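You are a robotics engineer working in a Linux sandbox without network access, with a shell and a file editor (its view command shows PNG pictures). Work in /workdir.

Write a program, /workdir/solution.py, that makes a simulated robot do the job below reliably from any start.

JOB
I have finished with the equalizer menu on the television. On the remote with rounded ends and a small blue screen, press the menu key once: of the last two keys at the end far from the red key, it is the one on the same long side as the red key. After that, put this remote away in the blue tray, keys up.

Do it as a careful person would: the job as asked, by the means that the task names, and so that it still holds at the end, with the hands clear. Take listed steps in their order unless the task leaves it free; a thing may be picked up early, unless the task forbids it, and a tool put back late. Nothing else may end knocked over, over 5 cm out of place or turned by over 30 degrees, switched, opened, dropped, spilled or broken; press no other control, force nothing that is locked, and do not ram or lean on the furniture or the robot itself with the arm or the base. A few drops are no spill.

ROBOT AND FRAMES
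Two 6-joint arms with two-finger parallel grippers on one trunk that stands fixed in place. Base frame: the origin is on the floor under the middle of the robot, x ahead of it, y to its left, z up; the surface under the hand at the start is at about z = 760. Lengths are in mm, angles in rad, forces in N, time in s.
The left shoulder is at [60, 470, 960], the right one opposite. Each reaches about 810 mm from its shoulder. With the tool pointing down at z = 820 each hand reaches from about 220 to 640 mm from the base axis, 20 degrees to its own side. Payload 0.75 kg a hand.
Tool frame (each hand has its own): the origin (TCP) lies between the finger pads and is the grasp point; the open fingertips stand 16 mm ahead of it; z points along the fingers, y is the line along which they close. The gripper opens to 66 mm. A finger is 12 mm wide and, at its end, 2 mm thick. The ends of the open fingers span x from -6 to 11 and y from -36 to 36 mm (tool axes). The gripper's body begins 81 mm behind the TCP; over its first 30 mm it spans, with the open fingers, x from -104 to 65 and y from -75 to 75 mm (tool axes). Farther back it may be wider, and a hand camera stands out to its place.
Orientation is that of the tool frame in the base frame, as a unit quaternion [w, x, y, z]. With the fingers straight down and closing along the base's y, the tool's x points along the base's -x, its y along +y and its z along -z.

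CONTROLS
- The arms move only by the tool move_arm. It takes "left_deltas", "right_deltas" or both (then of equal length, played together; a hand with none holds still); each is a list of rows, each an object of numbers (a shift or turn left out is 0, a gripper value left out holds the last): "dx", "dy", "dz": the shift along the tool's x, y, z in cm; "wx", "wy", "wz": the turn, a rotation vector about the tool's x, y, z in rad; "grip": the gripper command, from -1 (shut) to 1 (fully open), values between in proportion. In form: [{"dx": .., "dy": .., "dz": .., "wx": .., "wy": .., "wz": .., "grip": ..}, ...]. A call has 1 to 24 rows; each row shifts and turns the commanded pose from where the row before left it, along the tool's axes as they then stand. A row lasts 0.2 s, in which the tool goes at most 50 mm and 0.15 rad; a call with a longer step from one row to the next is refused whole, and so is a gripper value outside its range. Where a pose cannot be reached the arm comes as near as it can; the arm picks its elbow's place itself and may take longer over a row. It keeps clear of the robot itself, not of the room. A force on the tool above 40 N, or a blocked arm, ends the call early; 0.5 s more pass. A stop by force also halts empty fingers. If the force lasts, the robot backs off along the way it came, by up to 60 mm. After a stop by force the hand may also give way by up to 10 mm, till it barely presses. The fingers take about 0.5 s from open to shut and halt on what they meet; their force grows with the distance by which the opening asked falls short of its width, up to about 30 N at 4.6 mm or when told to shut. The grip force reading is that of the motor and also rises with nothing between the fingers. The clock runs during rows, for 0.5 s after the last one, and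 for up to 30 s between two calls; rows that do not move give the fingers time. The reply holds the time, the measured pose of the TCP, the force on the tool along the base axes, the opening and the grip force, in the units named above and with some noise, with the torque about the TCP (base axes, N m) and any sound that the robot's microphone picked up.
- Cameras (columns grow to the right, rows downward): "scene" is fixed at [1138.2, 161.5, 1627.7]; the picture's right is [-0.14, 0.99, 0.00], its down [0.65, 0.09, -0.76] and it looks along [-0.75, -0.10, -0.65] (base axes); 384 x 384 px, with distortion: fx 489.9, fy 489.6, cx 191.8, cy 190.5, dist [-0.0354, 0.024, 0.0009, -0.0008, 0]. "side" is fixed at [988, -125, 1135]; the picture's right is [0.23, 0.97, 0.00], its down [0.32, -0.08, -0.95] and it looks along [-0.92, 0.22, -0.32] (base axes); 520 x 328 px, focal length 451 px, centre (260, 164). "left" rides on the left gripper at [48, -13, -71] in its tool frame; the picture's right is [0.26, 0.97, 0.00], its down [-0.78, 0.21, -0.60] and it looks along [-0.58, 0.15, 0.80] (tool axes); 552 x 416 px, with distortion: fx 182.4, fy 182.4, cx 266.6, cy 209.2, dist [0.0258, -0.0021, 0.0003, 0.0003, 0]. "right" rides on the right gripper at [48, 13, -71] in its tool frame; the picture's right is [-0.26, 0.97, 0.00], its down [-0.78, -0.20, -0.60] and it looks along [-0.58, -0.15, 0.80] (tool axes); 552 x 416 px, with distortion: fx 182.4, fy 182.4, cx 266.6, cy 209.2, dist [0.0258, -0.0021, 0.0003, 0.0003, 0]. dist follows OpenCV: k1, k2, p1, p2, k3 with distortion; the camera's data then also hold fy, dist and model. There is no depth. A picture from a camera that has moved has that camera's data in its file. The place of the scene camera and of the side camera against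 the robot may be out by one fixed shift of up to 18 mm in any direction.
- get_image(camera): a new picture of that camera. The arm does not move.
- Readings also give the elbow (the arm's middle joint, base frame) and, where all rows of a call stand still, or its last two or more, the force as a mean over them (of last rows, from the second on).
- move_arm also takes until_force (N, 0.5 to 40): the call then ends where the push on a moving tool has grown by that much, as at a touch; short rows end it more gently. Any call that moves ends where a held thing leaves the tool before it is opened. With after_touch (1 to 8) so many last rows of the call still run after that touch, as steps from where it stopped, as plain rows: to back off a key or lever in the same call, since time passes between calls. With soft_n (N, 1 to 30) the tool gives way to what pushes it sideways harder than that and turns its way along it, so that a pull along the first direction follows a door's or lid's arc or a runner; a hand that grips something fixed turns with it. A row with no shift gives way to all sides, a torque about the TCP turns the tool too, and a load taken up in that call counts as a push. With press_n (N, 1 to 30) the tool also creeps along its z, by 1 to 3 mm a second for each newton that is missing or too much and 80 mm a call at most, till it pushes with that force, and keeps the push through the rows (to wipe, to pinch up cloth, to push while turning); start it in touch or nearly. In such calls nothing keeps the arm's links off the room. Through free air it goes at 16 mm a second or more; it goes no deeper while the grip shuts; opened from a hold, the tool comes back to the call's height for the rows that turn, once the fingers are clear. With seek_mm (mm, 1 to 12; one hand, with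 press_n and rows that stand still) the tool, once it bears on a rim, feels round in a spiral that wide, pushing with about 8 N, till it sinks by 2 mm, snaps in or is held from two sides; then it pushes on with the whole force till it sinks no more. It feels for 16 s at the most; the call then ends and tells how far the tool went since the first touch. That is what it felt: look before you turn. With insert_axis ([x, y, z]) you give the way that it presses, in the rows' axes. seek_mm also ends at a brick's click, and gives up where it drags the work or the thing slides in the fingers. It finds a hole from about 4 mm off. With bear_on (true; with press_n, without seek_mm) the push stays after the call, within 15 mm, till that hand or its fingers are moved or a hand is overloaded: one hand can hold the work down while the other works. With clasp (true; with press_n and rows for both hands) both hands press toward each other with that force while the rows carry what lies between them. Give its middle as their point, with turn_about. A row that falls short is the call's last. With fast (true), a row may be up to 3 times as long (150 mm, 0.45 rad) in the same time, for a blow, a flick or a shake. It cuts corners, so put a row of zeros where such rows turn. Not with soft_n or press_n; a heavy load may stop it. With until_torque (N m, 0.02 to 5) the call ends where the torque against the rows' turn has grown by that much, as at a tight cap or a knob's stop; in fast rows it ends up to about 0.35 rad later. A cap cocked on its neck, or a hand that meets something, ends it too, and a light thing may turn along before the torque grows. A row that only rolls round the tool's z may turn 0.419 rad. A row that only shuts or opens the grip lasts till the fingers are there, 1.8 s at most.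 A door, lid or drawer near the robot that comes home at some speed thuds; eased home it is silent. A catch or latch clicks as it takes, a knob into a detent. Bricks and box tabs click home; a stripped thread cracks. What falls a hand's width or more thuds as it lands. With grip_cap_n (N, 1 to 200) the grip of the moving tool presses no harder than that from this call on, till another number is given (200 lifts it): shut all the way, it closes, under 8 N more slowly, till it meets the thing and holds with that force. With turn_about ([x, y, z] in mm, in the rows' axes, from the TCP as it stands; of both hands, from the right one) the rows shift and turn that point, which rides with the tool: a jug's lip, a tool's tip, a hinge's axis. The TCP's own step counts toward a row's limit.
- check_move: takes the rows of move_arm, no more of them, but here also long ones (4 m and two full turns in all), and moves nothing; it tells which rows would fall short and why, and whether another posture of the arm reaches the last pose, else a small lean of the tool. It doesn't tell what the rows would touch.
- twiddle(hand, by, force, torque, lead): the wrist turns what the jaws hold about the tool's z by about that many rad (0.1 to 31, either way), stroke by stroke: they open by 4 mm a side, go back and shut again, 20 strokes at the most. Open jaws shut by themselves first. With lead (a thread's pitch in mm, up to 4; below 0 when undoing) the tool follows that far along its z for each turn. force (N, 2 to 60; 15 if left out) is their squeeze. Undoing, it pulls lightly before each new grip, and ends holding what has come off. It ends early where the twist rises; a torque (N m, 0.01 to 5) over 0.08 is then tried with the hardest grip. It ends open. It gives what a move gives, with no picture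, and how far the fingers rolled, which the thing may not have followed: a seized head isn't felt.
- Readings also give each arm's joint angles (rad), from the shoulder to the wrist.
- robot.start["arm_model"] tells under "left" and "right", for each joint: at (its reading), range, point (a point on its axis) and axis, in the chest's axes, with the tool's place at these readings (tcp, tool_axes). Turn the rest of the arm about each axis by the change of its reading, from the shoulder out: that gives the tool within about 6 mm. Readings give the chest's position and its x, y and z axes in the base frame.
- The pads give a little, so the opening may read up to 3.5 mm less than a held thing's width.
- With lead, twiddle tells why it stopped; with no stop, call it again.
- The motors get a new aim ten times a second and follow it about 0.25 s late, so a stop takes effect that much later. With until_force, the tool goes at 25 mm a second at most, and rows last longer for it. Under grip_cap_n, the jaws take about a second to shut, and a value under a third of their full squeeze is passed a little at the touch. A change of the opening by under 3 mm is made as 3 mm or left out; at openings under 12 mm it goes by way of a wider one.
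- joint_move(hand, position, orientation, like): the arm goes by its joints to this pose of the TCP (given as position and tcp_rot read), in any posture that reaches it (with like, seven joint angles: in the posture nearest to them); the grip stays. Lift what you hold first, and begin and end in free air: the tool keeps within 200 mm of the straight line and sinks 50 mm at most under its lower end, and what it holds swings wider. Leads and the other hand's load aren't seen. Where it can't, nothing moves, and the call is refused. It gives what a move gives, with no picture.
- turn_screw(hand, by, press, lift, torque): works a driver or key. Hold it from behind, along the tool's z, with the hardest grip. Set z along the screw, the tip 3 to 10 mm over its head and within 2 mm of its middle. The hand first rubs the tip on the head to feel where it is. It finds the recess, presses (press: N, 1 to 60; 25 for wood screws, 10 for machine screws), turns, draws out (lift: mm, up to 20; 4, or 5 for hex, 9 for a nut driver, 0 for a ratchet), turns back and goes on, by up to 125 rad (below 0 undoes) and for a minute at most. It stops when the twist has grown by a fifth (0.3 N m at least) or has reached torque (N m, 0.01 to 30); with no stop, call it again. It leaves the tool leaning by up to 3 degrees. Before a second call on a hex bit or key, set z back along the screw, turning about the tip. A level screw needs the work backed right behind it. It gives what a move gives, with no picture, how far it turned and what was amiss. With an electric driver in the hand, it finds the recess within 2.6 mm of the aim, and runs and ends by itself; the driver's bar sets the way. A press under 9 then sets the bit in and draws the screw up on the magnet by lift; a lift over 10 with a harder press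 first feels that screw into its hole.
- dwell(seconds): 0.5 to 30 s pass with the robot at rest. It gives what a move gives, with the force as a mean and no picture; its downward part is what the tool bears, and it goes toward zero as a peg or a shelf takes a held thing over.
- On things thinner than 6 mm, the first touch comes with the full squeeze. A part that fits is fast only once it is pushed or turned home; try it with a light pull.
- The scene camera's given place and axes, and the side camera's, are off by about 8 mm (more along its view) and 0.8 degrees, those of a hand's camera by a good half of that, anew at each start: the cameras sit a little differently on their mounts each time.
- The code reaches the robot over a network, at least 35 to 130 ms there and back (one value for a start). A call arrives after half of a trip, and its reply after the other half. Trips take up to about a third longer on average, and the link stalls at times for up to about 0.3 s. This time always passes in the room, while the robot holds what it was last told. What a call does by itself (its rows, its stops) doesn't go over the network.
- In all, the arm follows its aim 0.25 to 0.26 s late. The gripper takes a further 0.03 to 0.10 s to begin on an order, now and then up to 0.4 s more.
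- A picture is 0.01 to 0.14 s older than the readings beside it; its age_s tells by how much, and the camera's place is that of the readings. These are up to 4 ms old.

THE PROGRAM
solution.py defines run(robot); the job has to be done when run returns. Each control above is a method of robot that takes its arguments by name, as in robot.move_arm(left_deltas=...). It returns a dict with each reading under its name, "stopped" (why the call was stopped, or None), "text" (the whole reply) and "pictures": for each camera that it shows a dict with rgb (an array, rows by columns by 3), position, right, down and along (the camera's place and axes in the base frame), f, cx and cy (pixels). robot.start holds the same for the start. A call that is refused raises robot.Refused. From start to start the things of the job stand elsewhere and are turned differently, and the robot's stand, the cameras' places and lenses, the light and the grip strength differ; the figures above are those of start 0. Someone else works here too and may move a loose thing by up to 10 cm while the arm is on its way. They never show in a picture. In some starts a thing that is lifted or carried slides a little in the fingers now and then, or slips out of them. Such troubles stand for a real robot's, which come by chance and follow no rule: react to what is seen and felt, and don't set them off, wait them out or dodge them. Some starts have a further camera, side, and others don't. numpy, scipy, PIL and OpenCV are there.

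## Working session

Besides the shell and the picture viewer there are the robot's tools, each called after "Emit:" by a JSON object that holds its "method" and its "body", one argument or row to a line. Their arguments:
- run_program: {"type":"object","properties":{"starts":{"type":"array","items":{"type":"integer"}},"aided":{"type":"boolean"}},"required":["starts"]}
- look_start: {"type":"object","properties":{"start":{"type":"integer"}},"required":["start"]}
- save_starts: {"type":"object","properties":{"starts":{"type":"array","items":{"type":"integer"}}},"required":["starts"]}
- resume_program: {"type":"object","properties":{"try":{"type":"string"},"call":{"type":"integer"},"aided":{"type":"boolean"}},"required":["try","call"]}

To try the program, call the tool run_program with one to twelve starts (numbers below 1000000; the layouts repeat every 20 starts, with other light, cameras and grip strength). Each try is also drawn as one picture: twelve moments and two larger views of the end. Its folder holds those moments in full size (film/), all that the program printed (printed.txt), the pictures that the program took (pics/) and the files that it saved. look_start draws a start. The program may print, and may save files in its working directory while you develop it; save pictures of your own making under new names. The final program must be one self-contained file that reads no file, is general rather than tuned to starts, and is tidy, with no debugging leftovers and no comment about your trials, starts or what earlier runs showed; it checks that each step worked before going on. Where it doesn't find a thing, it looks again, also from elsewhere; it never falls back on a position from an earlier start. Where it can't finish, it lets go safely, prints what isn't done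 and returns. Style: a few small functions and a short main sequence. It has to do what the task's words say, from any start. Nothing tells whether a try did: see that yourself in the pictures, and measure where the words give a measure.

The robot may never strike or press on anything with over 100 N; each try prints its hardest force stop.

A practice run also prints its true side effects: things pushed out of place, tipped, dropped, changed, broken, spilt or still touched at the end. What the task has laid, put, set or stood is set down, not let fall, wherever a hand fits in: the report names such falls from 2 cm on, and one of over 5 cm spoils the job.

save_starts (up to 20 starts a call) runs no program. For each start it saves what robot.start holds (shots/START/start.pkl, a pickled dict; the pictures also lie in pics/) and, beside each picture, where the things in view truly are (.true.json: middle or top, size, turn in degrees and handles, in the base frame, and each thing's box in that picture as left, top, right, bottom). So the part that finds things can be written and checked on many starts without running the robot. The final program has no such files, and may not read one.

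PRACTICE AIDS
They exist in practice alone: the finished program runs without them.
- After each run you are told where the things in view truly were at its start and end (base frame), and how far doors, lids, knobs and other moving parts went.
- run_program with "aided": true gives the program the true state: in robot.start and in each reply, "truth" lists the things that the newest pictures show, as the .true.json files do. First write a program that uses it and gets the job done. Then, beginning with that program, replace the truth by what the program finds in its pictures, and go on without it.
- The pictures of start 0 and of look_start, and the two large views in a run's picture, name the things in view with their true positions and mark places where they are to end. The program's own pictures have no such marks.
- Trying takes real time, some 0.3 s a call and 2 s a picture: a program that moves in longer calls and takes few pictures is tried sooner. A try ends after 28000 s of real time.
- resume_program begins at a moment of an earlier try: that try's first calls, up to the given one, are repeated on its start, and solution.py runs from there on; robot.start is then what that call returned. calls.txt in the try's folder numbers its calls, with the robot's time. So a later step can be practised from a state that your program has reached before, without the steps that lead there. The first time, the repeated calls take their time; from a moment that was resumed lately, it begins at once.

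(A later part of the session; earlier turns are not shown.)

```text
truly, parts that move: universal remote menu key slides from 0 (shut) to 1 (open) mm: -0 at the start, -0 to -0 on the way, -0 at the end; universal remote mute key slides from 0 (shut) to 1 (open) mm: -0 at the start, -0 to -0 on the way, -0 at the end; universal remote down key slides from 0 (shut) to 1 (open) mm: -0 at the start, -0 to -0 on the way, -0 at the end; universal remote louder key slides from 0 (shut) to 1 (open) mm: -0 at the start, -0 to -0 on the way, -0 at the end; universal remote quieter key slides from 0 (shut) to 1 (open) mm: -0 at the start, -0 to -0 on the way, -0 at the end; universal remote right key slides from 0 (shut) to 1 (open) mm: -0 at the start, -0 to -0 on the way, -0 at the end; universal remote left key slides from 0 (shut) to 1 (open) mm: -0 at the start, -0 to -0 on the way, -0 at the end; universal remote up key slides from 0 (shut) to 1 (open) mm: -0 at the start, -0 to -0 on the way, -0 at the end
Done: press the menu key once
Done: lay the remote in the tray, keys up
Done: take the hands away

start 1003: the program ran to its end; ended at 94 s after 78 calls; force stops 0; side effects: none; picture: runs/018_start1003/film.png
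truly, at the start (base frame, mm): universal remote menu key middle [443.0, -130.0, 779.0], slid to -0.0 (shut 0.0, open 1.0); universal remote middle [413.0, -72.0, 769.0], turned 39.0 degrees; blue parts tray top [480.0, 180.0, 764.0], turned 0.0 degrees; universal remote quieter key middle [429.0, -116.0, 779.0], slid to -0.0 (shut 0.0, open 1.0); universal remote left key middle [419.0, -103.0, 779.0], slid to -0.0 (shut 0.0, open 1.0); universal remote down key middle [441.0, -106.0, 779.0], slid to -0.0 (shut 0.0, open 1.0); universal remote aspect key middle [409.0, -91.0, 779.0], slid to -0.0 (shut 0.0, open 1.0); universal remote mute key middle [463.0, -113.0, 779.0], slid to -0.0 (shut 0.0, open 1.0); universal remote up key middle [421.0, -81.0, 779.0], slid to -0.0 (shut 0.0, open 1.0); universal remote louder key middle [452.0, -97.0, 779.0], slid to -0.0 (shut 0.0, open 1.0); universal remote right key middle [442.0, -84.0, 779.0], slid to -0.0 (shut 0.0, open 1.0); universal remote av key middle [432.0, -72.0, 779.0], slid to -0.0 (shut 0.0, open 1.0); universal remote power key middle [358.0, -24.0, 779.0], slid to -0.0 (shut 0.0, open 1.0); universal remote source key middle [378.0, -8.0, 779.0], slid to -0.0 (shut 0.0, open 1.0); light pen plug middle [586.0, -249.0, 767.0], turned 0.0 degrees; parts tray middle [480.0, 180.0, 785.0], turned 0.0 degrees
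truly, at the end (base frame, mm): universal remote menu key middle [487.0, 107.0, 783.0], slid to -0.0 (shut 0.0, open 1.0); universal remote middle [497.0, 172.0, 773.0], turned 3.0 degrees; blue parts tray top [480.0, 180.0, 764.0], turned 0.0 degrees; universal remote power key middle [480.0, 243.0, 783.0], slid to -0.0 (shut 0.0, open 1.0); universal remote source key middle [506.0, 244.0, 783.0], slid to -0.0 (shut 0.0, open 1.0); parts tray middle [480.0, 180.0, 785.0], turned 0.0 degrees; universal remote aspect key middle [483.0, 159.0, 783.0], slid to -0.0 (shut 0.0, open 1.0); universal remote up key middle [497.0, 160.0, 783.0], slid to -0.0 (shut 0.0, open 1.0); universal remote left key middle [483.0, 143.0, 783.0], slid to -0.0 (shut 0.0, open 1.0); universal remote av key middle [512.0, 160.0, 783.0], slid to -0.0 (shut 0.0, open 1.0); universal remote quieter key middle [484.0, 127.0, 783.0], slid to -0.0 (shut 0.0, open 1.0); universal remote right key middle [513.0, 144.0, 783.0], slid to -0.0 (shut 0.0, open 1.0); universal remote down key middle [499.0, 128.0, 783.0], slid to -0.0 (shut 0.0, open 1.0); universal remote louder key middle [514.0, 128.0, 783.0], slid to -0.0 (shut 0.0, open 1.0); light pen plug middle [586.0, -249.0, 767.0], turned 0.0 degrees; universal remote mute key middle [513.0, 108.0, 783.0], slid to -0.0 (shut 0.0, open 1.0)
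truly, parts that move: universal remote menu key slides from 0 (shut) to 1 (open) mm: -0 at the start, -0 to -0 on the way, -0 at the end; universal remote quieter key slides from 0 (shut) to 1 (open) mm: -0 at the start, -0 to -0 on the way, -0 at the end; universal remote left key slides from 0 (shut) to 1 (open) mm: -0 at the start, -0 to -0 on the way, -0 at the end; universal remote down key slides from 0 (shut) to 1 (open) mm: -0 at the start, -0 to -0 on the way, -0 at the end; universal remote aspect key slides from 0 (shut) to 1 (open) mm: -0 at the start, -0 to -0 on the way, -0 at the end; universal remote mute key slides from 0 (shut) to 1 (open) mm: -0 at the start, -0 to -0 on the way, -0 at the end; universal remote up key slides from 0 (shut) to 1 (open) mm: -0 at the start, -0 to -0 on the way, -0 at the end; universal remote louder key slides from 0 (shut) to 1 (open) mm: -0 at the start, -0 to -0 on the way, -0 at the end
Done: press the menu key once
Done: lay the remote in the tray, keys up
Done: take the hands away

start 1004: the program ran to its end; ended at 93 s after 77 calls; force stops 0; side effects: none; picture: runs/018_start1004/film.png
truly, at the start (base frame, mm): universal remote menu key middle [333.0, -198.0, 779.0], slid to -0.0 (shut 0.0, open 1.0); universal remote middle [349.0, -135.0, 769.0], turned -3.0 degrees; blue parts tray top [380.0, 180.0, 764.0], turned 0.0 degrees; parts tray middle [380.0, 180.0, 785.0], turned 0.0 degrees; universal remote power key middle [339.0, -63.0, 779.0], slid to -0.0 (shut 0.0, open 1.0); universal remote source key middle [365.0, -64.0, 779.0], slid to -0.0 (shut 0.0, open 1.0); universal remote mute key middle [359.0, -200.0, 779.0], slid to -0.0 (shut 0.0, open 1.0); universal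 remote down key middle [347.0, -179.0, 779.0], slid to -0.0 (shut 0.0, open 1.0); universal remote louder key middle [362.0, -180.0, 779.0], slid to -0.0 (shut 0.0, open 1.0); universal remote quieter key middle [332.0, -178.0, 779.0], slid to -0.0 (shut 0.0, open 1.0); universal remote right key middle [363.0, -164.0, 779.0], slid to -0.0 (shut 0.0, open 1.0); universal remote left key middle [333.0, -162.0, 779.0], slid to -0.0 (shut 0.0, open 1.0); universal remote up key middle [348.0, -147.0, 779.0], slid to -0.0 (shut 0.0, open 1.0); universal remote av key middle [363.0, -148.0, 779.0], slid to -0.0 (shut 0.0, open 1.0); universal remote aspect key middle [333.0, -146.0, 779.0], slid to -0.0 (shut 0.0, open 1.0); television plug middle [629.0, 76.0, 857.0], turned -78.0 degrees
truly, at the end (base frame, mm): universal remote menu key middle [373.0, 115.0, 783.0], slid to -0.0 (shut 0.0, open 1.0); universal remote middle [386.0, 179.0, 773.0], turned 0.0 degrees; blue parts tray top [380.0, 180.0, 764.0], turned 0.0 degrees; universal remote power key middle [373.0, 251.0, 783.0], slid to -0.0 (shut 0.0, open 1.0); universal remote source key middle [399.0, 251.0, 783.0], slid to -0.0 (shut 0.0, open 1.0); universal remote aspect key middle [371.0, 167.0, 783.0], slid to -0.0 (shut 0.0, open 1.0); parts tray middle [380.0, 180.0, 785.0], turned 0.0 degrees; universal remote up key middle [386.0, 167.0, 783.0], slid to -0.0 (shut 0.0, open 1.0); universal remote av key middle [401.0, 167.0, 783.0], slid to -0.0 (shut 0.0, open 1.0); universal remote left key middle [371.0, 151.0, 783.0], slid to -0.0 (shut 0.0, open 1.0); universal remote right key middle [401.0, 151.0, 783.0], slid to -0.0 (shut 0.0, open 1.0); universal remote quieter key middle [371.0, 135.0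, 783.0], slid to -0.0 (shut 0.0, open 1.0); universal remote down key middle [386.0, 135.0, 783.0], slid to -0.0 (shut 0.0, open 1.0); universal remote louder key middle [401.0, 135.0, 783.0], slid to -0.0 (shut 0.0, open 1.0); light pen plug middle [486.0, -249.0, 767.0], turned 0.0 degrees; universal remote mute key middle [399.0, 115.0, 783.0], slid to -0.0 (shut 0.0, open 1.0)
truly, parts that move: universal remote menu key slides from 0 (shut) to 1 (open) mm: -0 at the start, -0 to -0 on the way, -0 at the end; universal remote power key slides from 0 (shut) to 1 (open) mm: -0 at the start, -0 to -0 on the way, -0 at the end; universal remote source key slides from 0 (shut) to 1 (open) mm: -0 at the start, -0 to -0 on the way, -0 at the end; universal remote mute key slides from 0 (shut) to 1 (open) mm: -0 at the start, -0 to -0 on the way, -0 at the end; universal remote down key slides from 0 (shut) to 1 (open) mm: -0 at the start, -0 to -0 on the way, -0 at the end; universal remote louder key slides from 0 (shut) to 1 (open) mm: -0 at the start, -0 to -0 on the way, -0 at the end; universal remote quieter key slides from 0 (shut) to 1 (open) mm: -0 at the start, -0 to -0 on the way, -0 at the end; universal remote right key slides from 0 (shut) to 1 (open) mm: -0 at the start, -0 to -0 on the way, -0 at the end
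Done: press the menu key once
Done: lay the remote in the tray, keys up
Done: take the hands away

start 1005: the program ran to its end; ended at 96 s after 79 calls; force stops 0; side effects: none; picture: runs/018_start1005/film.png
truly, at the start (base frame, mm): universal remote menu key middle [392.0, -166.0, 779.0], slid to -0.0 (shut 0.0, open 1.0); universal remote middle [386.0, -101.0, 769.0], turned 16.0 degrees; blue parts tray top [430.0, 130.0, 764.0], turned 0.0 degrees; universal remote left key middle [379.0, -132.0, 779.0], slid to -0.0 (shut 0.0, open 1.0); universal remote aspect key middle [375.0, -117.0, 779.0], slid to -0.0 (shut 0.0, open 1.0); universal remote quieter key middle [384.0, -148.0, 779.0], slid to -0.0 (shut 0.0, open 1.0); universal remote up key middle [389.0, -113.0, 779.0], slid to -0.0 (shut 0.0, open 1.0); universal remote down key middle [398.0, -143.0, 779.0], slid to -0.0 (shut 0.0, open 1.0); universal remote right key middle [408.0, -124.0, 779.0], slid to -0.0 (shut 0.0, open 1.0); universal remote av key middle [404.0, -108.0, 779.0], slid to -0.0 (shut 0.0, open 1.0); universal remote louder key middle [413.0, -139.0, 779.0], slid to -0.0 (shut 0.0, open 1.0); universal remote mute key middle [417.0, -159.0, 779.0], slid to -0.0 (shut 0.0, open 1.0); universal remote power key middle [353.0, -36.0, 779.0], slid to -0.0 (shut 0.0, open 1.0); universal remote source key middle [378.0, -28.0, 779.0], slid to -0.0 (shut 0.0, open 1.0); parts tray middle [430.0, 130.0, 785.0], turned 0.0 degrees; light pen plug middle [536.0, -299.0, 767.0], turned 0.0 degrees
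truly, at the end (base frame, mm): universal remote menu key middle [427.0, 65.0, 783.0], slid to -0.0 (shut 0.0, open 1.0); universal remote middle [439.0, 129.0, 773.0], turned 1.0 degrees; blue parts tray top [430.0, 130.0, 764.0], turned 0.0 degrees; universal remote power key middle [425.0, 201.0, 783.0], slid to -0.0 (shut 0.0, open 1.0); universal remote source key middle [451.0, 201.0, 783.0], slid to -0.0 (shut 0.0, open 1.0); light pen plug middle [536.0, -299.0, 767.0], turned 0.0 degrees; parts tray middle [430.0, 130.0, 785.0], turned 0.0 degrees; universal remote aspect key middle [425.0, 117.0, 783.0], slid to -0.0 (shut 0.0, open 1.0); universal remote up key middle [440.0, 117.0, 783.0], slid to -0.0 (shut 0.0, open 1.0); universal remote av key middle [455.0, 117.0, 783.0], slid to -0.0 (shut 0.0, open 1.0); universal remote left key middle [425.0, 101.0, 783.0], slid to -0.0 (shut 0.0, open 1.0); universal remote right key middle [455.0, 101.0, 783.0], slid to -0.0 (shut 0.0, open 1.0); universal remote quieter key middle [425.0, 85.0, 783.0], slid to -0.0 (shut 0.0, open 1.0); universal remote down key middle [440.0, 85.0, 783.0], slid to -0.0 (shut 0.0, open 1.0); universal remote louder key middle [455.0, 85.0, 783.0], slid to -0.0 (shut 0.0, open 1.0); light pen middle [576.0, -395.0, 767.0], turned -90.0 degrees
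truly, parts that move: universal remote menu key slides from 0 (shut) to 1 (open) mm: -0 at the start, -0 to -0 on the way, -0 at the end; universal remote left key slides from 0 (shut) to 1 (open) mm: -0 at the start, -0 to -0 on the way, -0 at the end; universal remote aspect key slides from 0 (shut) to 1 (open) mm: -0 at the start, -0 to -0 on the way, -0 at the end; universal remote quieter key slides from 0 (shut) to 1 (open) mm: -0 at the start, -0 to -0 on the way, -0 at the end; universal remote up key slides from 0 (shut) to 1 (open) mm: -0 at the start, -0 to -0 on the way, -0 at the end; universal remote down key slides from 0 (shut) to 1 (open) mm: -0 at the start, -0 to -0 on the way, -0 at the end; universal remote right key slides from 0 (shut) to 1 (open) mm: -0 at the start, -0 to -0 on the way, -0 at the end; universal remote av key slides from 0 (shut) to 1 (open) mm: -0 at the start, -0 to -0 on the way, -0 at the end
Done: press the menu key once
Done: lay the remote in the tray, keys up
Done: take the hands away

start 1006: the program ran to its end; ended at 58 s after 50 calls; force stops 0; side effects: none; picture: runs/018_start1006/film.png
truly, at the start (base frame, mm): universal remote menu key middle [323.0, 26.0, 779.0], slid to -0.0 (shut 0.0, open 1.0); universal remote middle [291.0, 83.0, 769.0], turned 40.0 degrees; blue parts tray top [380.0, 380.0, 764.0], turned 0.0 degrees; universal remote mute key middle [342.0, 43.0, 779.0], slid to -0.0 (shut 0.0, open 1.0); universal remote down key middle [320.0, 49.0, 779.0], slid to -0.0 (shut 0.0, open 1.0); universal remote louder key middle [331.0, 59.0, 779.0], slid to -0.0 (shut 0.0, open 1.0); universal remote quieter key middle [308.0, 40.0, 779.0], slid to -0.0 (shut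 0.0, open 1.0); universal remote right key middle [321.0, 71.0, 779.0], slid to -0.0 (shut 0.0, open 1.0); universal remote left key middle [298.0, 52.0, 779.0], slid to -0.0 (shut 0.0, open 1.0); universal remote up key middle [299.0, 74.0, 779.0], slid to -0.0 (shut 0.0, open 1.0); universal remote av key middle [310.0, 84.0, 779.0], slid to -0.0 (shut 0.0, open 1.0); universal remote aspect key middle [287.0, 64.0, 779.0], slid to -0.0 (shut 0.0, open 1.0); parts tray middle [380.0, 380.0, 785.0], turned 0.0 degrees; universal remote power key middle [234.0, 129.0, 779.0], slid to -0.0 (shut 0.0, open 1.0); light pen plug middle [486.0, -49.0, 767.0], turned 0.0 degrees; power adapter middle [598.0, 403.0, 811.0], turned -78.0 degrees
truly, at the end (base frame, mm): universal remote menu key middle [379.0, 318.0, 783.0], slid to -0.0 (shut 0.0, open 1.0); universal remote middle [389.0, 382.0, 773.0], turned 3.0 degrees; blue parts tray top [380.0, 380.0, 764.0], turned 0.0 degrees; universal remote quieter key middle [376.0, 338.0, 783.0], slid to -0.0 (shut 0.0, open 1.0); universal remote left key middle [376.0, 353.0, 783.0], slid to -0.0 (shut 0.0, open 1.0); universal remote aspect key middle [375.0, 369.0, 783.0], slid to -0.0 (shut 0.0, open 1.0); universal remote down key middle [391.0, 338.0, 783.0], slid to -0.0 (shut 0.0, open 1.0); universal remote up key middle [390.0, 370.0, 783.0], slid to -0.0 (shut 0.0, open 1.0); universal remote mute key middle [405.0, 319.0, 783.0], slid to -0.0 (shut 0.0, open 1.0); universal remote louder key middle [406.0, 339.0, 783.0], slid to -0.0 (shut 0.0, open 1.0); universal remote right key middle [406.0, 355.0, 783.0], slid to -0.0 (shut 0.0, open 1.0); universal remote av key middle [405.0, 371.0, 783.0], slid to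 -0.0 (shut 0.0, open 1.0); parts tray middle [380.0, 380.0, 785.0], turned 0.0 degrees; universal remote power key middle [373.0, 453.0, 783.0], slid to -0.0 (shut 0.0, open 1.0); universal remote source key middle [399.0, 455.0, 783.0], slid to -0.0 (shut 0.0, open 1.0); light pen cord middle [499.0, -307.0, 763.0]
truly, parts that move: universal remote menu key slides from 0 (shut) to 1 (open) mm: -0 at the start, -0 to -0 on the way, -0 at the end; universal remote mute key slides from 0 (shut) to 1 (open) mm: -0 at the start, -0 to -0 on the way, -0 at the end; universal remote down key slides from 0 (shut) to 1 (open) mm: -0 at the start, -0 to -0 on the way, -0 at the end; universal remote louder key slides from 0 (shut) to 1 (open) mm: -0 at the start, -0 to -0 on the way, -0 at the end; universal remote quieter key slides from 0 (shut) to 1 (open) mm: -0 at the start, -0 to -0 on the way, -0 at the end; universal remote right key slides from 0 (shut) to 1 (open) mm: -0 at the start, -0 to -0 on the way, -0 at the end; universal remote left key slides from 0 (shut) to 1 (open) mm: -0 at the start, -0 to -0 on the way, -0 at the end; universal remote up key slides from 0 (shut) to 1 (open) mm: -0 at the start, -0 to -0 on the way, -0 at the end
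Done: press the menu key once
Done: lay the remote in the tray, keys up
Done: take the hands away

start 1007: the program ran to its end; ended at 60 s after 51 calls; force stops 0; side effects: none; picture: runs/018_start1007/film.png
truly, at the start (base frame, mm): universal remote menu key middle [377.0, -85.0, 779.0], slid to -0.0 (shut 0.0, open 1.0); universal remote middle [386.0, -20.0, 769.0], turned 3.0 degrees; blue parts tray top [380.0, 230.0, 764.0], turned 0.0 degrees; universal remote quieter key middle [374.0, -65.0, 779.0], slid to -0.0 (shut 0.0, open 1.0); universal remote left key middle [373.0, -49.0, 779.0], slid to -0.0 (shut 0.0, open 1.0); universal remote down key middle [389.0, -64.0, 779.0], slid to -0.0 (shut 0.0, open 1.0); universal remote mute key middle [403.0, -83.0, 779.0], slid to -0.0 (shut 0.0, open 1.0); universal remote aspect key middle [372.0, -33.0, 779.0], slid to -0.0 (shut 0.0, open 1.0); universal remote louder key middle [404.0, -63.0, 779.0], slid to -0.0 (shut 0.0, open 1.0); universal remote up key middle [387.0, -32.0, 779.0], slid to -0.0 (shut 0.0, open 1.0); universal remote right key middle [403.0, -47.0, 779.0], slid to -0.0 (shut 0.0, open 1.0); universal remote av key middle [402.0, -31.0, 779.0], slid to -0.0 (shut 0.0, open 1.0); universal remote power key middle [369.0, 51.0, 779.0], slid to -0.0 (shut 0.0, open 1.0); universal remote source key middle [395.0, 53.0, 779.0], slid to -0.0 (shut 0.0, open 1.0); light pen plug middle [486.0, -199.0, 767.0], turned 0.0 degrees; parts tray middle [380.0, 230.0, 785.0], turned 0.0 degrees
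truly, at the end (base frame, mm): universal remote menu key middle [378.0, 158.0, 783.0], slid to -0.0 (shut 0.0, open 1.0); universal remote middle [390.0, 222.0, 773.0], turned 1.0 degrees; blue parts tray top [380.0, 230.0, 764.0], turned 0.0 degrees; universal remote power key middle [377.0, 294.0, 783.0], slid to -0.0 (shut 0.0, open 1.0); universal remote source key middle [403.0, 294.0, 783.0], slid to -0.0 (shut 0.0, open 1.0); universal remote aspect key middle [376.0, 210.0, 783.0], slid to -0.0 (shut 0.0, open 1.0); parts tray middle [380.0, 230.0, 785.0], turned 0.0 degrees; universal remote up key middle [391.0, 210.0, 783.0], slid to -0.0 (shut 0.0, open 1.0); universal remote av key middle [406.0, 211.0, 783.0], slid to -0.0 (shut 0.0, open 1.0); universal remote left key middle [376.0, 194.0, 783.0], slid to -0.0 (shut 0.0, open 1.0); universal remote right key middle [406.0, 195.0, 783.0], slid to -0.0 (shut 0.0, open 1.0); universal remote quieter key middle [376.0, 178.0, 783.0], slid to -0.0 (shut 0.0, open 1.0); universal remote down key middle [391.0, 178.0, 783.0], slid to -0.0 (shut 0.0, open 1.0); universal remote louder key middle [406.0, 179.0, 783.0], slid to -0.0 (shut 0.0, open 1.0); universal remote mute key middle [404.0, 158.0, 783.0], slid to -0.0 (shut 0.0, open 1.0); light pen middle [526.0, -295.0, 767.0], turned -90.0 degrees
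truly, parts that move: universal remote menu key slides from 0 (shut) to 1 (open) mm: -0 at the start, -0 to -0 on the way, -0 at the end; universal remote quieter key slides from 0 (shut) to 1 (open) mm: -0 at the start, -0 to -0 on the way, -0 at the end; universal remote left key slides from 0 (shut) to 1 (open) mm: -0 at the start, -0 to -0 on the way, -0 at the end; universal remote down key slides from 0 (shut) to 1 (open) mm: -0 at the start, -0 to -0 on the way, -0 at the end; universal remote mute key slides from 0 (shut) to 1 (open) mm: -0 at the start, -0 to -0 on the way, -0 at the end; universal remote aspect key slides from 0 (shut) to 1 (open) mm: -0 at the start, -0 to -0 on the way, -0 at the end; universal remote louder key slides from 0 (shut) to 1 (open) mm: -0 at the start, -0 to -0 on the way, -0 at the end; universal remote up key slides from 0 (shut) to 1 (open) mm: -0 at the start, -0 to -0 on the way, -0 at the end
Done: press the menu key once
Done: lay the remote in the tray, keys up
Done: take the hands away

start 1008: the program ran to its end; ended at 86 s after 76 calls; force stops 0; side effects: none; picture: runs/018_start1008/film.png
truly, at the start (base frame, mm): universal remote menu key middle [434.0, -223.0, 779.0], slid to -0.0 (shut 0.0, open 1.0); universal remote middle [428.0, -158.0, 769.0], turned 17.0 degrees; blue parts tray top [480.0, 180.0, 764.0], turned 0.0 degrees; universal remote quieter key middle [426.0, -205.0, 779.0], slid to -0.0 (shut 0.0, open 1.0); universal remote left key middle [422.0, -189.0, 779.0], slid to -0.0 (shut 0.0, open 1.0); universal remote down key middle [441.0, -200.0, 779.0], slid to -0.0 (shut 0.0, open 1.0); universal remote aspect key middle [417.0, -174.0, 779.0], slid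 to -0.0 (shut 0.0, open 1.0); universal remote mute key middle [459.0, -216.0, 779.0], slid to -0.0 (shut 0.0, open 1.0); universal remote louder key middle [455.0, -196.0, 779.0], slid to -0.0 (shut 0.0, open 1.0); universal remote up key middle [431.0, -170.0, 779.0], slid to -0.0 (shut 0.0, open 1.0); universal remote right key middle [450.0, -181.0, 779.0], slid to -0.0 (shut 0.0, open 1.0); universal remote av key middle [446.0, -165.0, 779.0], slid to -0.0 (shut 0.0, open 1.0); universal remote power key middle [395.0, -93.0, 779.0], slid to -0.0 (shut 0.0, open 1.0); universal remote source key middle [419.0, -85.0, 779.0], slid to -0.0 (shut 0.0, open 1.0); light pen plug middle [586.0, -249.0, 767.0], turned 0.0 degrees; parts tray middle [480.0, 180.0, 785.0], turned 0.0 degrees
truly, at the end (base frame, mm): universal remote menu key middle [466.0, 111.0, 783.0], slid to -0.0 (shut 0.0, open 1.0); universal remote middle [479.0, 175.0, 773.0], turned 0.0 degrees; blue parts tray top [480.0, 180.0, 764.0], turned 0.0 degrees; universal remote power key middle [466.0, 247.0, 783.0], slid to -0.0 (shut 0.0, open 1.0); universal remote source key middle [492.0, 247.0, 783.0], slid to -0.0 (shut 0.0, open 1.0); universal remote aspect key middle [464.0, 163.0, 783.0], slid to -0.0 (shut 0.0, open 1.0); parts tray middle [480.0, 180.0, 785.0], turned 0.0 degrees; universal remote up key middle [479.0, 163.0, 783.0], slid to -0.0 (shut 0.0, open 1.0); universal remote left key middle [464.0, 147.0, 783.0], slid to -0.0 (shut 0.0, open 1.0); universal remote av key middle [494.0, 163.0, 783.0], slid to -0.0 (shut 0.0, open 1.0); universal remote quieter key middle [464.0, 131.0, 783.0], slid to -0.0 (shut 0.0, open 1.0); universal remote right key middle [494.0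, 147.0, 783.0], slid to -0.0 (shut 0.0, open 1.0); universal remote down key middle [479.0, 131.0, 783.0], slid to -0.0 (shut 0.0, open 1.0); universal remote louder key middle [494.0, 131.0, 783.0], slid to -0.0 (shut 0.0, open 1.0); universal remote mute key middle [492.0, 111.0, 783.0], slid to -0.0 (shut 0.0, open 1.0); light pen plug middle [586.0, -249.0, 767.0], turned 0.0 degrees
truly, parts that move: universal remote menu key slides from 0 (shut) to 1 (open) mm: -0 at the start, -0 to -0 on the way, -0 at the end; universal remote quieter key slides from 0 (shut) to 1 (open) mm: -0 at the start, -0 to -0 on the way, -0 at the end; universal remote left key slides from 0 (shut) to 1 (open) mm: -0 at the start, -0 to -0 on the way, -0 at the end; universal remote down key slides from 0 (shut) to 1 (open) mm: -0 at the start, -0 to -0 on the way, -0 at the end; universal remote aspect key slides from 0 (shut) to 1 (open) mm: -0 at the start, -0 to -0 on the way, -0 at the end; universal remote mute key slides from 0 (shut) to 1 (open) mm: -0 at the start, -0 to -0 on the way, -0 at the end; universal remote louder key slides from 0 (shut) to 1 (open) mm: -0 at the start, -0 to -0 on the way, -0 at the end; universal remote up key slides from 0 (shut) to 1 (open) mm: -0 at the start, -0 to -0 on the way, -0 at the end
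Done: press the menu key once
Done: lay the remote in the tray, keys up
Done: take the hands away

start 1009: the program ran to its end; ended at 82 s after 72 calls; force stops 0; side effects: none; picture: runs/018_start1009/film.png
truly, at the start (base frame, mm): universal remote menu key middle [367.0, -136.0, 779.0], slid to -0.0 (shut 0.0, open 1.0); universal remote middle [359.0, -71.0, 769.0], turned 18.0 degrees; blue parts tray top [380.0, 180.0, 764.0], turned 0.0 degrees; universal remote quieter key middle [358.0, -118.0, 779.0], slid to -0.0 (shut 0.0, open 1.0); universal remote left key middle [353.0, -102.0, 779.0], slid to -0.0 (shut 0.0, open 1.0); universal remote down key middle [373.0, -113.0, 779.0], slid to -0.0 (shut 0.0, open 1.0); universal remote aspect key middle [348.0, -87.0, 779.0], slid to -0.0 (shut 0.0, open 1.0); universal remote mute key middle [391.0, -128.0, 779.0], slid to -0.0 (shut 0.0, open 1.0); universal remote louder key middle [387.0, -108.0, 779.0], slid to -0.0 (shut 0.0, open 1.0); universal remote up key middle [363.0, -82.0, 779.0], slid to -0.0 (shut 0.0, open 1.0); universal remote right key middle [382.0, -93.0, 779.0], slid to -0.0 (shut 0.0, open 1.0); universal remote av key middle [377.0, -78.0, 779.0], slid to -0.0 (shut 0.0, open 1.0); universal remote power key middle [324.0, -7.0, 779.0], slid to -0.0 (shut 0.0, open 1.0); universal remote source key middle [349.0, 1.0, 779.0], slid to -0.0 (shut 0.0, open 1.0); parts tray middle [380.0, 180.0, 785.0], turned 0.0 degrees; light pen plug middle [486.0, -249.0, 767.0], turned 0.0 degrees
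truly, at the end (base frame, mm): universal remote menu key middle [378.0, 109.0, 783.0], slid to -0.0 (shut 0.0, open 1.0); universal remote middle [390.0, 173.0, 773.0], turned 1.0 degrees; blue parts tray top [380.0, 180.0, 764.0], turned 0.0 degrees; universal remote power key middle [375.0, 245.0, 783.0], slid to -0.0 (shut 0.0, open 1.0); universal remote source key middle [401.0, 246.0, 783.0], slid to -0.0 (shut 0.0, open 1.0); parts tray middle [380.0, 180.0, 785.0], turned 0.0 degrees; universal remote aspect key middle [375.0, 161.0, 783.0], slid to -0.0 (shut 0.0, open 1.0); universal remote up key middle [390.0, 161.0, 783.0], slid to -0.0 (shut 0.0, open 1.0); universal remote av key middle [405.0, 162.0, 783.0], slid to -0.0 (shut 0.0, open 1.0); universal remote left key middle [375.0, 145.0, 783.0], slid to -0.0 (shut 0.0, open 1.0); universal remote right key middle [405.0, 146.0, 783.0], slid to -0.0 (shut 0.0, open 1.0); light pen plug middle [486.0, -249.0, 767.0], turned 0.0 degrees; universal remote quieter key middle [376.0, 129.0, 783.0], slid to -0.0 (shut 0.0, open 1.0); universal remote down key middle [391.0, 129.0, 783.0], slid to -0.0 (shut 0.0, open 1.0); universal remote louder key middle [406.0, 130.0, 783.0], slid to -0.0 (shut 0.0, open 1.0); light pen middle [526.0, -345.0, 767.0], turned -90.0 degrees
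truly, parts that move: universal remote menu key slides from 0 (shut) to 1 (open) mm: -0 at the start, -0 to -0 on the way, -0 at the end; universal remote quieter key slides from 0 (shut) to 1 (open) mm: -0 at the start, -0 to -0 on the way, -0 at the end; universal remote left key slides from 0 (shut) to 1 (open) mm: -0 at the start, -0 to -0 on the way, -0 at the end; universal remote down key slides from 0 (shut) to 1 (open) mm: -0 at the start, -0 to -0 on the way, -0 at the end; universal remote aspect key slides from 0 (shut) to 1 (open) mm: -0 at the start, -0 to -0 on the way, -0 at the end; universal remote mute key slides from 0 (shut) to 1 (open) mm: -0 at the start, -0 to -0 on the way, -0 at the end; universal remote louder key slides from 0 (shut) to 1 (open) mm: -0 at the start, -0 to -0 on the way, -0 at the end; universal remote up key slides from 0 (shut) to 1 (open) mm: -0 at the start, -0 to -0 on the way, -0 at the end
Trouble: stopped in row 1 (left hand): the held thing left the tool; the commanded pose is now the measured one
Done: press the menu key once
Done: lay the remote in the tray, keys up
Done: take the hands away
```

```bash
cd /workdir && cat > dev/ends.py <<'E'
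import cv2,glob,sys,numpy as np
ims=[]
for d in sorted(glob.glob(f'/workdir/runs/{sys.argv[1]}_start*')):
    f=cv2.imread(d+'/film.png')
    a=cv2.resize(f[400:600,1020:1220],(300,300));b=cv2.resize(f[600:1000,694:1225],(398,300))
    im=np.hstack([a,b]);cv2.putText(im,d.split('start')[-1],(5,20),0,0.7,(0,255,255),2);ims.append(im)
while len(ims)%3: ims.append(np.zeros_like(ims[0]))
cv2.imwrite('/workdir/dev/z.png',np.vstack([np.hstack(ims[i:i+3]) for i in range(0,len(ims),3)]))
E
python3 dev/ends.py 018; ls runs/018_start1000/pics | head -80 | tr '\n' ' '
```

```text
000_left.json 000_left.png 000_right.json 000_right.png 000_scene.json 000_scene.png 000_side.json 000_side.png 001_right.json 001_right.png 005_right.json 005_right.png 008_right.json 008_right.png 010_right.json 010_right.png 013_right.json 013_right.png 015_right.json 015_right.png 017_right.json 017_right.png 022_right.json 022_right.png 023_scene.json 023_scene.png 026_right.json 026_right.png 028_right.json 028_right.png 031_right.json 031_right.png 033_right.json 033_right.png 035_right.json 035_right.png 037_right.json 037_right.png 044_right.json 044_right.png 049_right.json 049_right.png 050_scene.json 050_scene.png 054_left.json 054_left.png 055_scene.json 055_scene.png 058_left.json 058_left.png 060_left.json 060_left.png 062_left.json 062_left.png 064_left.json 064_left.png 067_left.json 067_left.png 073_left.json 073_left.png 075_left.json 075_left.png 079_scene.json 079_scene.png 080_left.json 080_left.png 087_left.json 087_left.png 
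```

View /workdir/dev/z.png

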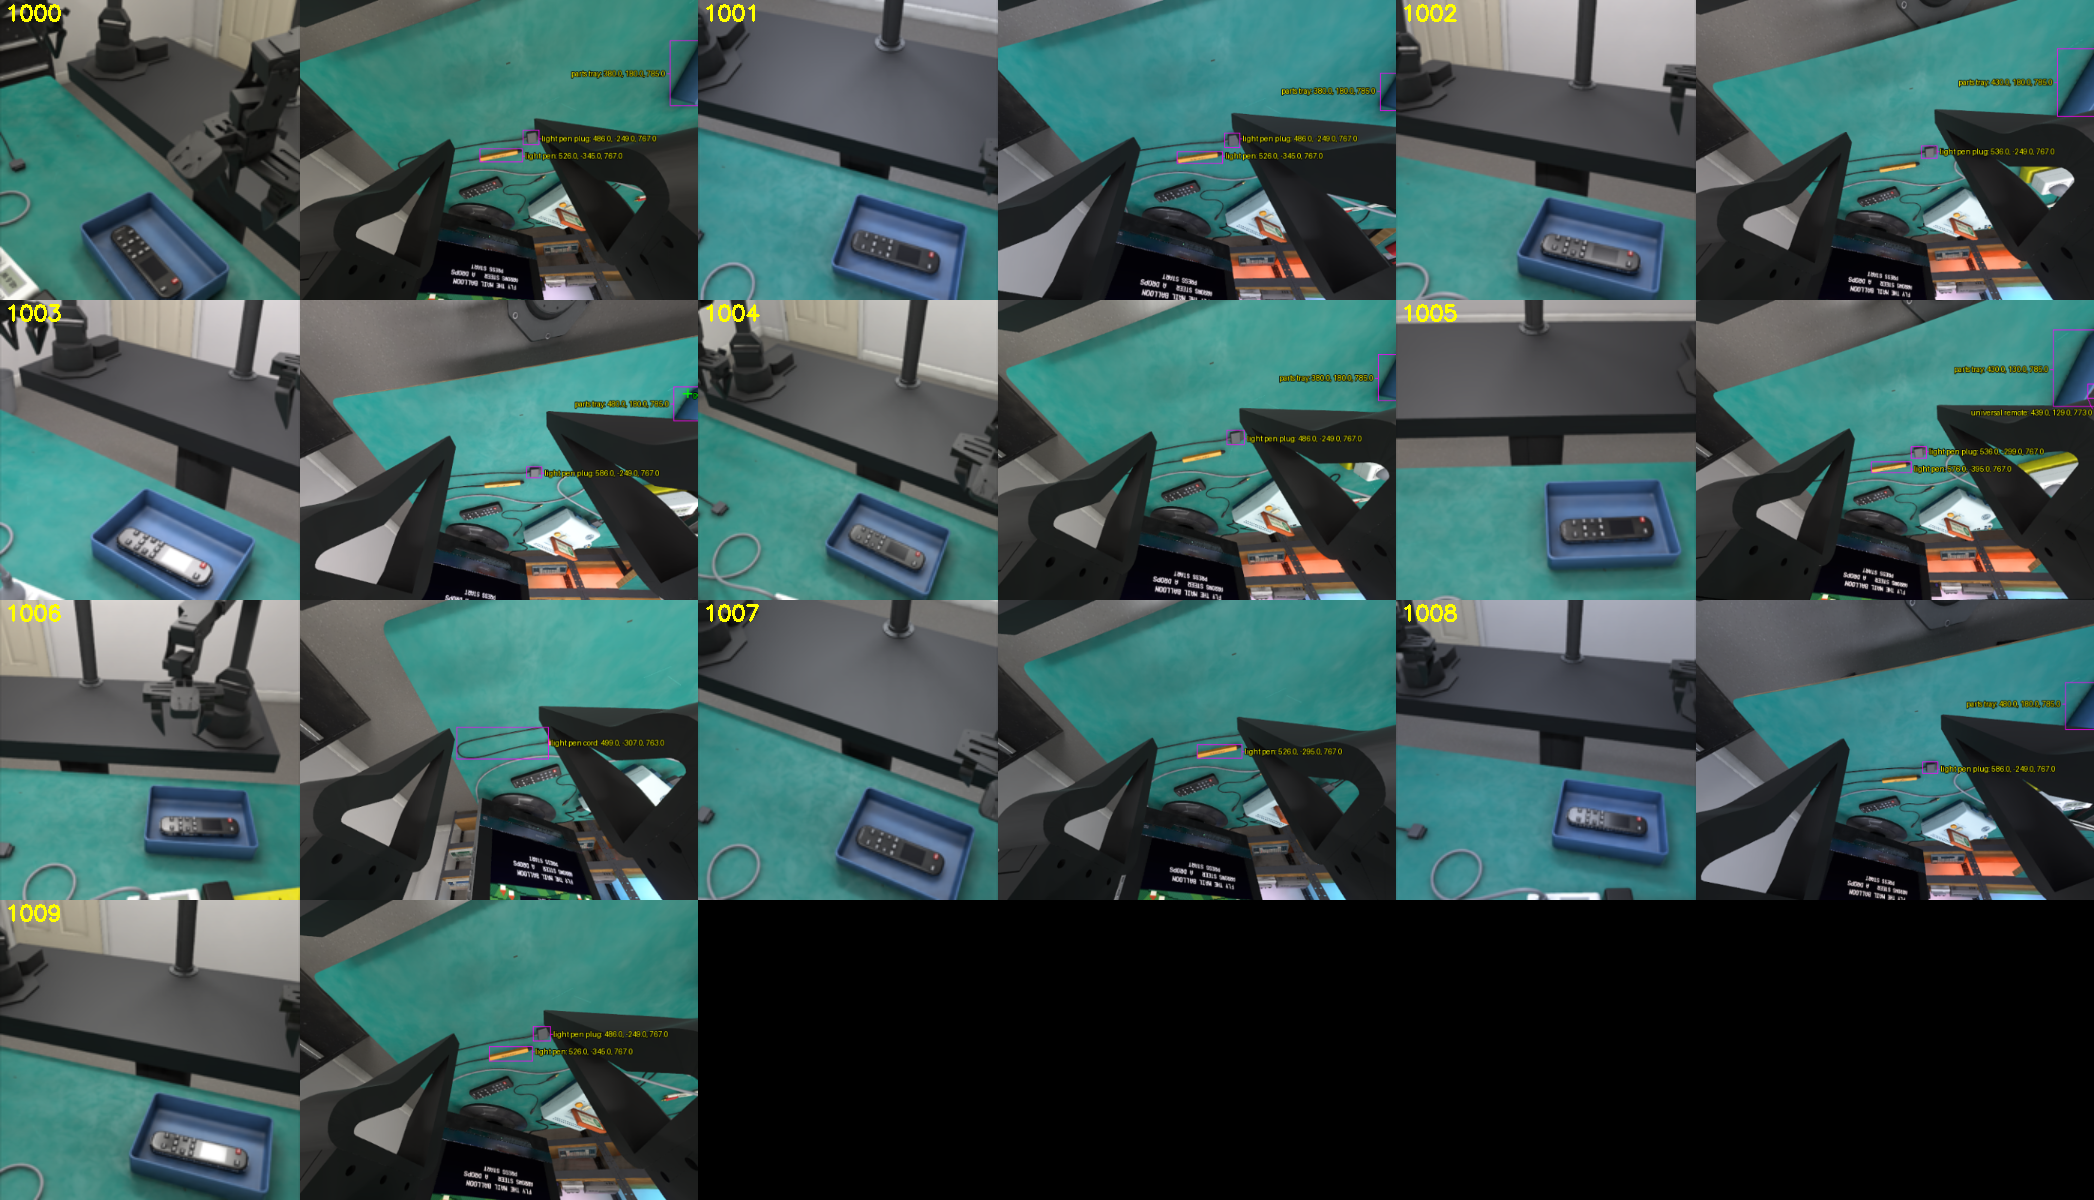

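Emit:
{"method": "run_program", "body": {
  "starts": [2010,2011,2012,2013,2014,2015,2016,2017,2018,2019]
}}

```text
start 2010: the program ran to its end; ended at 109 s after 82 calls; force stops 0; side effects: none; picture: runs/019_start2010/film.png
truly, at the start (base frame, mm): universal remote menu key middle [442.0, -172.0, 779.0], slid to -0.0 (shut 0.0, open 1.0); universal remote middle [424.0, -109.0, 769.0], turned 27.0 degrees; blue parts tray top [430.0, 130.0, 764.0], turned 0.0 degrees; universal remote quieter key middle [431.0, -155.0, 779.0], slid to -0.0 (shut 0.0, open 1.0); universal remote left key middle [423.0, -141.0, 779.0], slid to -0.0 (shut 0.0, open 1.0); universal remote aspect key middle [416.0, -127.0, 779.0], slid to -0.0 (shut 0.0, open 1.0); universal remote down key middle [444.0, -148.0, 779.0], slid to -0.0 (shut 0.0, open 1.0); universal remote up key middle [429.0, -120.0, 779.0], slid to -0.0 (shut 0.0, open 1.0); universal remote mute key middle [465.0, -160.0, 779.0], slid to -0.0 (shut 0.0, open 1.0); universal remote louder key middle [457.0, -141.0, 779.0], slid to -0.0 (shut 0.0, open 1.0); universal remote right key middle [450.0, -127.0, 779.0], slid to -0.0 (shut 0.0, open 1.0); universal remote av key middle [443.0, -113.0, 779.0], slid to -0.0 (shut 0.0, open 1.0); universal remote power key middle [380.0, -51.0, 779.0], slid to -0.0 (shut 0.0, open 1.0); universal remote source key middle [403.0, -39.0, 779.0], slid to -0.0 (shut 0.0, open 1.0); light pen plug middle [536.0, -299.0, 767.0], turned 0.0 degrees; parts tray middle [430.0, 130.0, 785.0], turned 0.0 degrees
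truly, at the end (base frame, mm): universal remote menu key middle [418.0, 63.0, 783.0], slid to -0.0 (shut 0.0, open 1.0); universal remote middle [430.0, 127.0, 773.0], turned 0.0 degrees; blue parts tray top [430.0, 130.0, 764.0], turned 0.0 degrees; universal remote power key middle [417.0, 199.0, 783.0], slid to -0.0 (shut 0.0, open 1.0); universal remote source key middle [443.0, 200.0, 783.0], slid to -0.0 (shut 0.0, open 1.0); universal remote aspect key middle [415.0, 115.0, 783.0], slid to -0.0 (shut 0.0, open 1.0); parts tray middle [430.0, 130.0, 785.0], turned 0.0 degrees; light pen plug middle [536.0, -299.0, 767.0], turned 0.0 degrees; universal remote up key middle [430.0, 115.0, 783.0], slid to -0.0 (shut 0.0, open 1.0); universal remote av key middle [445.0, 116.0, 783.0], slid to -0.0 (shut 0.0, open 1.0); universal remote left key middle [415.0, 99.0, 783.0], slid to -0.0 (shut 0.0, open 1.0); universal remote right key middle [445.0, 100.0, 783.0], slid to -0.0 (shut 0.0, open 1.0); universal remote quieter key middle [415.0, 83.0, 783.0], slid to -0.0 (shut 0.0, open 1.0); universal remote down key middle [430.0, 83.0, 783.0], slid to -0.0 (shut 0.0, open 1.0); universal remote louder key middle [445.0, 84.0, 783.0], slid to -0.0 (shut 0.0, open 1.0); power board switch middle [615.0, 323.0, 796.0], turned to 12.0 degrees (shut -12.0, open 12.0)
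truly, parts that move: universal remote menu key slides from 0 (shut) to 1 (open) mm: -0 at the start, -0 to -0 on the way, -0 at the end; universal remote quieter key slides from 0 (shut) to 1 (open) mm: -0 at the start, -0 to -0 on the way, -0 at the end; universal remote left key slides from 0 (shut) to 1 (open) mm: -0 at the start, -0 to -0 on the way, -0 at the end; universal remote aspect key slides from 0 (shut) to 1 (open) mm: -0 at the start, -0 to -0 on the way, -0 at the end; universal remote down key slides from 0 (shut) to 1 (open) mm: -0 at the start, -0 to -0 on the way, -0 at the end; universal remote up key slides from 0 (shut) to 1 (open) mm: -0 at the start, -0 to -0 on the way, -0 at the end; universal remote mute key slides from 0 (shut) to 1 (open) mm: -0 at the start, -0 to -0 on the way, -0 at the end; universal remote louder key slides from 0 (shut) to 1 (open) mm: -0 at the start, -0 to -0 on the way, -0 at the end
Done: press the menu key once
Done: lay the remote in the tray, keys up
Done: take the hands away

start 2011: the program ran to its end; ended at 95 s after 78 calls; force stops 0; side effects: none; picture: runs/019_start2011/film.png
truly, at the start (base frame, mm): universal remote menu key middle [437.0, -180.0, 779.0], slid to -0.0 (shut 0.0, open 1.0); universal remote middle [402.0, -125.0, 769.0], turned 44.0 degrees; blue parts tray top [430.0, 130.0, 764.0], turned 0.0 degrees; parts tray middle [430.0, 130.0, 785.0], turned 0.0 degrees; universal remote source key middle [361.0, -64.0, 779.0], slid to -0.0 (shut 0.0, open 1.0); universal remote power key middle [342.0, -83.0, 779.0], slid to -0.0 (shut 0.0, open 1.0); universal remote aspect key middle [400.0, -144.0, 779.0], slid to -0.0 (shut 0.0, open 1.0); universal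 remote left key middle [411.0, -156.0, 779.0], slid to -0.0 (shut 0.0, open 1.0); universal remote up key middle [410.0, -134.0, 779.0], slid to -0.0 (shut 0.0, open 1.0); universal remote quieter key middle [422.0, -167.0, 779.0], slid to -0.0 (shut 0.0, open 1.0); universal remote av key middle [421.0, -123.0, 779.0], slid to -0.0 (shut 0.0, open 1.0); universal remote down key middle [433.0, -157.0, 779.0], slid to -0.0 (shut 0.0, open 1.0); universal remote right key middle [432.0, -135.0, 779.0], slid to -0.0 (shut 0.0, open 1.0); universal remote louder key middle [443.0, -146.0, 779.0], slid to -0.0 (shut 0.0, open 1.0); universal remote mute key middle [456.0, -162.0, 779.0], slid to -0.0 (shut 0.0, open 1.0); television plug middle [679.0, 26.0, 857.0], turned -78.0 degrees
truly, at the end (base frame, mm): universal remote menu key middle [438.0, 61.0, 783.0], slid to -0.0 (shut 0.0, open 1.0); universal remote middle [449.0, 125.0, 773.0], turned 2.0 degrees; blue parts tray top [430.0, 130.0, 764.0], turned 0.0 degrees; universal remote power key middle [433.0, 197.0, 783.0], slid to -0.0 (shut 0.0, open 1.0); universal remote source key middle [459.0, 198.0, 783.0], slid to -0.0 (shut 0.0, open 1.0); light pen plug middle [536.0, -299.0, 767.0], turned 0.0 degrees; parts tray middle [430.0, 130.0, 785.0], turned 0.0 degrees; universal remote aspect key middle [434.0, 113.0, 783.0], slid to -0.0 (shut 0.0, open 1.0); universal remote up key middle [449.0, 113.0, 783.0], slid to -0.0 (shut 0.0, open 1.0); universal remote av key middle [464.0, 114.0, 783.0], slid to -0.0 (shut 0.0, open 1.0); universal remote left key middle [435.0, 97.0, 783.0], slid to -0.0 (shut 0.0, open 1.0); universal remote right key middle [465.0, 98.0, 783.0], slid to -0.0 (shut 0.0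, open 1.0); universal remote quieter key middle [436.0, 81.0, 783.0], slid to -0.0 (shut 0.0, open 1.0); universal remote down key middle [451.0, 82.0, 783.0], slid to -0.0 (shut 0.0, open 1.0); light pen middle [576.0, -395.0, 767.0], turned -90.0 degrees; power board switch middle [615.0, 323.0, 796.0], turned to 12.0 degrees (shut -12.0, open 12.0)
truly, parts that move: universal remote menu key slides from 0 (shut) to 1 (open) mm: -0 at the start, -0 to -0 on the way, -0 at the end; universal remote source key slides from 0 (shut) to 1 (open) mm: -0 at the start, -0 to -0 on the way, -0 at the end; universal remote power key slides from 0 (shut) to 1 (open) mm: -0 at the start, -0 to -0 on the way, -0 at the end; universal remote aspect key slides from 0 (shut) to 1 (open) mm: -0 at the start, -0 to -0 on the way, -0 at the end; universal remote left key slides from 0 (shut) to 1 (open) mm: -0 at the start, -0 to -0 on the way, -0 at the end; universal remote up key slides from 0 (shut) to 1 (open) mm: -0 at the start, -0 to -0 on the way, -0 at the end; universal remote quieter key slides from 0 (shut) to 1 (open) mm: -0 at the start, -0 to -0 on the way, -0 at the end; universal remote av key slides from 0 (shut) to 1 (open) mm: -0 at the start, -0 to -0 on the way, -0 at the end
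Done: press the menu key once
Done: lay the remote in the tray, keys up
Done: take the hands away

start 2012: the program ran to its end; ended at 152 s after 141 calls; force stops 0; side effects: none; picture: runs/019_start2012/film.png
truly, at the start (base frame, mm): universal remote menu key middle [449.0, -194.0, 779.0], slid to -0.0 (shut 0.0, open 1.0); universal remote middle [466.0, -131.0, 769.0], turned -3.0 degrees; blue parts tray top [430.0, 130.0, 764.0], turned 0.0 degrees; universal remote quieter key middle [449.0, -174.0, 779.0], slid to -0.0 (shut 0.0, open 1.0); universal remote mute key middle [475.0, -196.0, 779.0], slid to -0.0 (shut 0.0, open 1.0); universal remote down key middle [464.0, -175.0, 779.0], slid to -0.0 (shut 0.0, open 1.0); universal remote left key middle [449.0, -158.0, 779.0], slid to -0.0 (shut 0.0, open 1.0); universal remote louder key middle [479.0, -176.0, 779.0], slid to -0.0 (shut 0.0, open 1.0); universal remote aspect key middle [450.0, -142.0, 779.0], slid to -0.0 (shut 0.0, open 1.0); universal remote right key middle [479.0, -160.0, 779.0], slid to -0.0 (shut 0.0, open 1.0); universal remote up key middle [465.0, -143.0, 779.0], slid to -0.0 (shut 0.0, open 1.0); universal remote av key middle [480.0, -144.0, 779.0], slid to -0.0 (shut 0.0, open 1.0); light pen plug middle [536.0, -299.0, 767.0], turned 0.0 degrees; universal remote power key middle [457.0, -58.0, 779.0], slid to -0.0 (shut 0.0, open 1.0); universal remote source key middle [483.0, -60.0, 779.0], slid to -0.0 (shut 0.0, open 1.0); parts tray middle [430.0, 130.0, 785.0], turned 0.0 degrees
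truly, at the end (base frame, mm): universal remote menu key middle [427.0, 56.0, 783.0], slid to -0.0 (shut 0.0, open 1.0); universal remote middle [439.0, 120.0, 773.0], turned 0.0 degrees; blue parts tray top [430.0, 130.0, 764.0], turned 0.0 degrees; universal remote power key middle [426.0, 192.0, 783.0], slid to -0.0 (shut 0.0, open 1.0); universal remote source key middle [452.0, 192.0, 783.0], slid to -0.0 (shut 0.0, open 1.0); light pen plug middle [536.0, -299.0, 767.0], turned 0.0 degrees; parts tray middle [430.0, 130.0, 785.0], turned 0.0 degrees; universal remote aspect key middle [425.0, 108.0, 783.0], slid to -0.0 (shut 0.0, open 1.0); universal remote up key middle [440.0, 108.0, 783.0], slid to -0.0 (shut 0.0, open 1.0); universal remote av key middle [455.0, 108.0, 783.0], slid to -0.0 (shut 0.0, open 1.0); universal remote left key middle [425.0, 92.0, 783.0], slid to -0.0 (shut 0.0, open 1.0); universal remote right key middle [455.0, 92.0, 783.0], slid to -0.0 (shut 0.0, open 1.0); universal remote quieter key middle [425.0, 76.0, 783.0], slid to -0.0 (shut 0.0, open 1.0); light pen middle [576.0, -395.0, 767.0], turned -90.0 degrees; power board switch middle [615.0, 323.0, 796.0], turned to 12.0 degrees (shut -12.0, open 12.0); universal remote down key middle [440.0, 76.0, 783.0], slid to -0.0 (shut 0.0, open 1.0)
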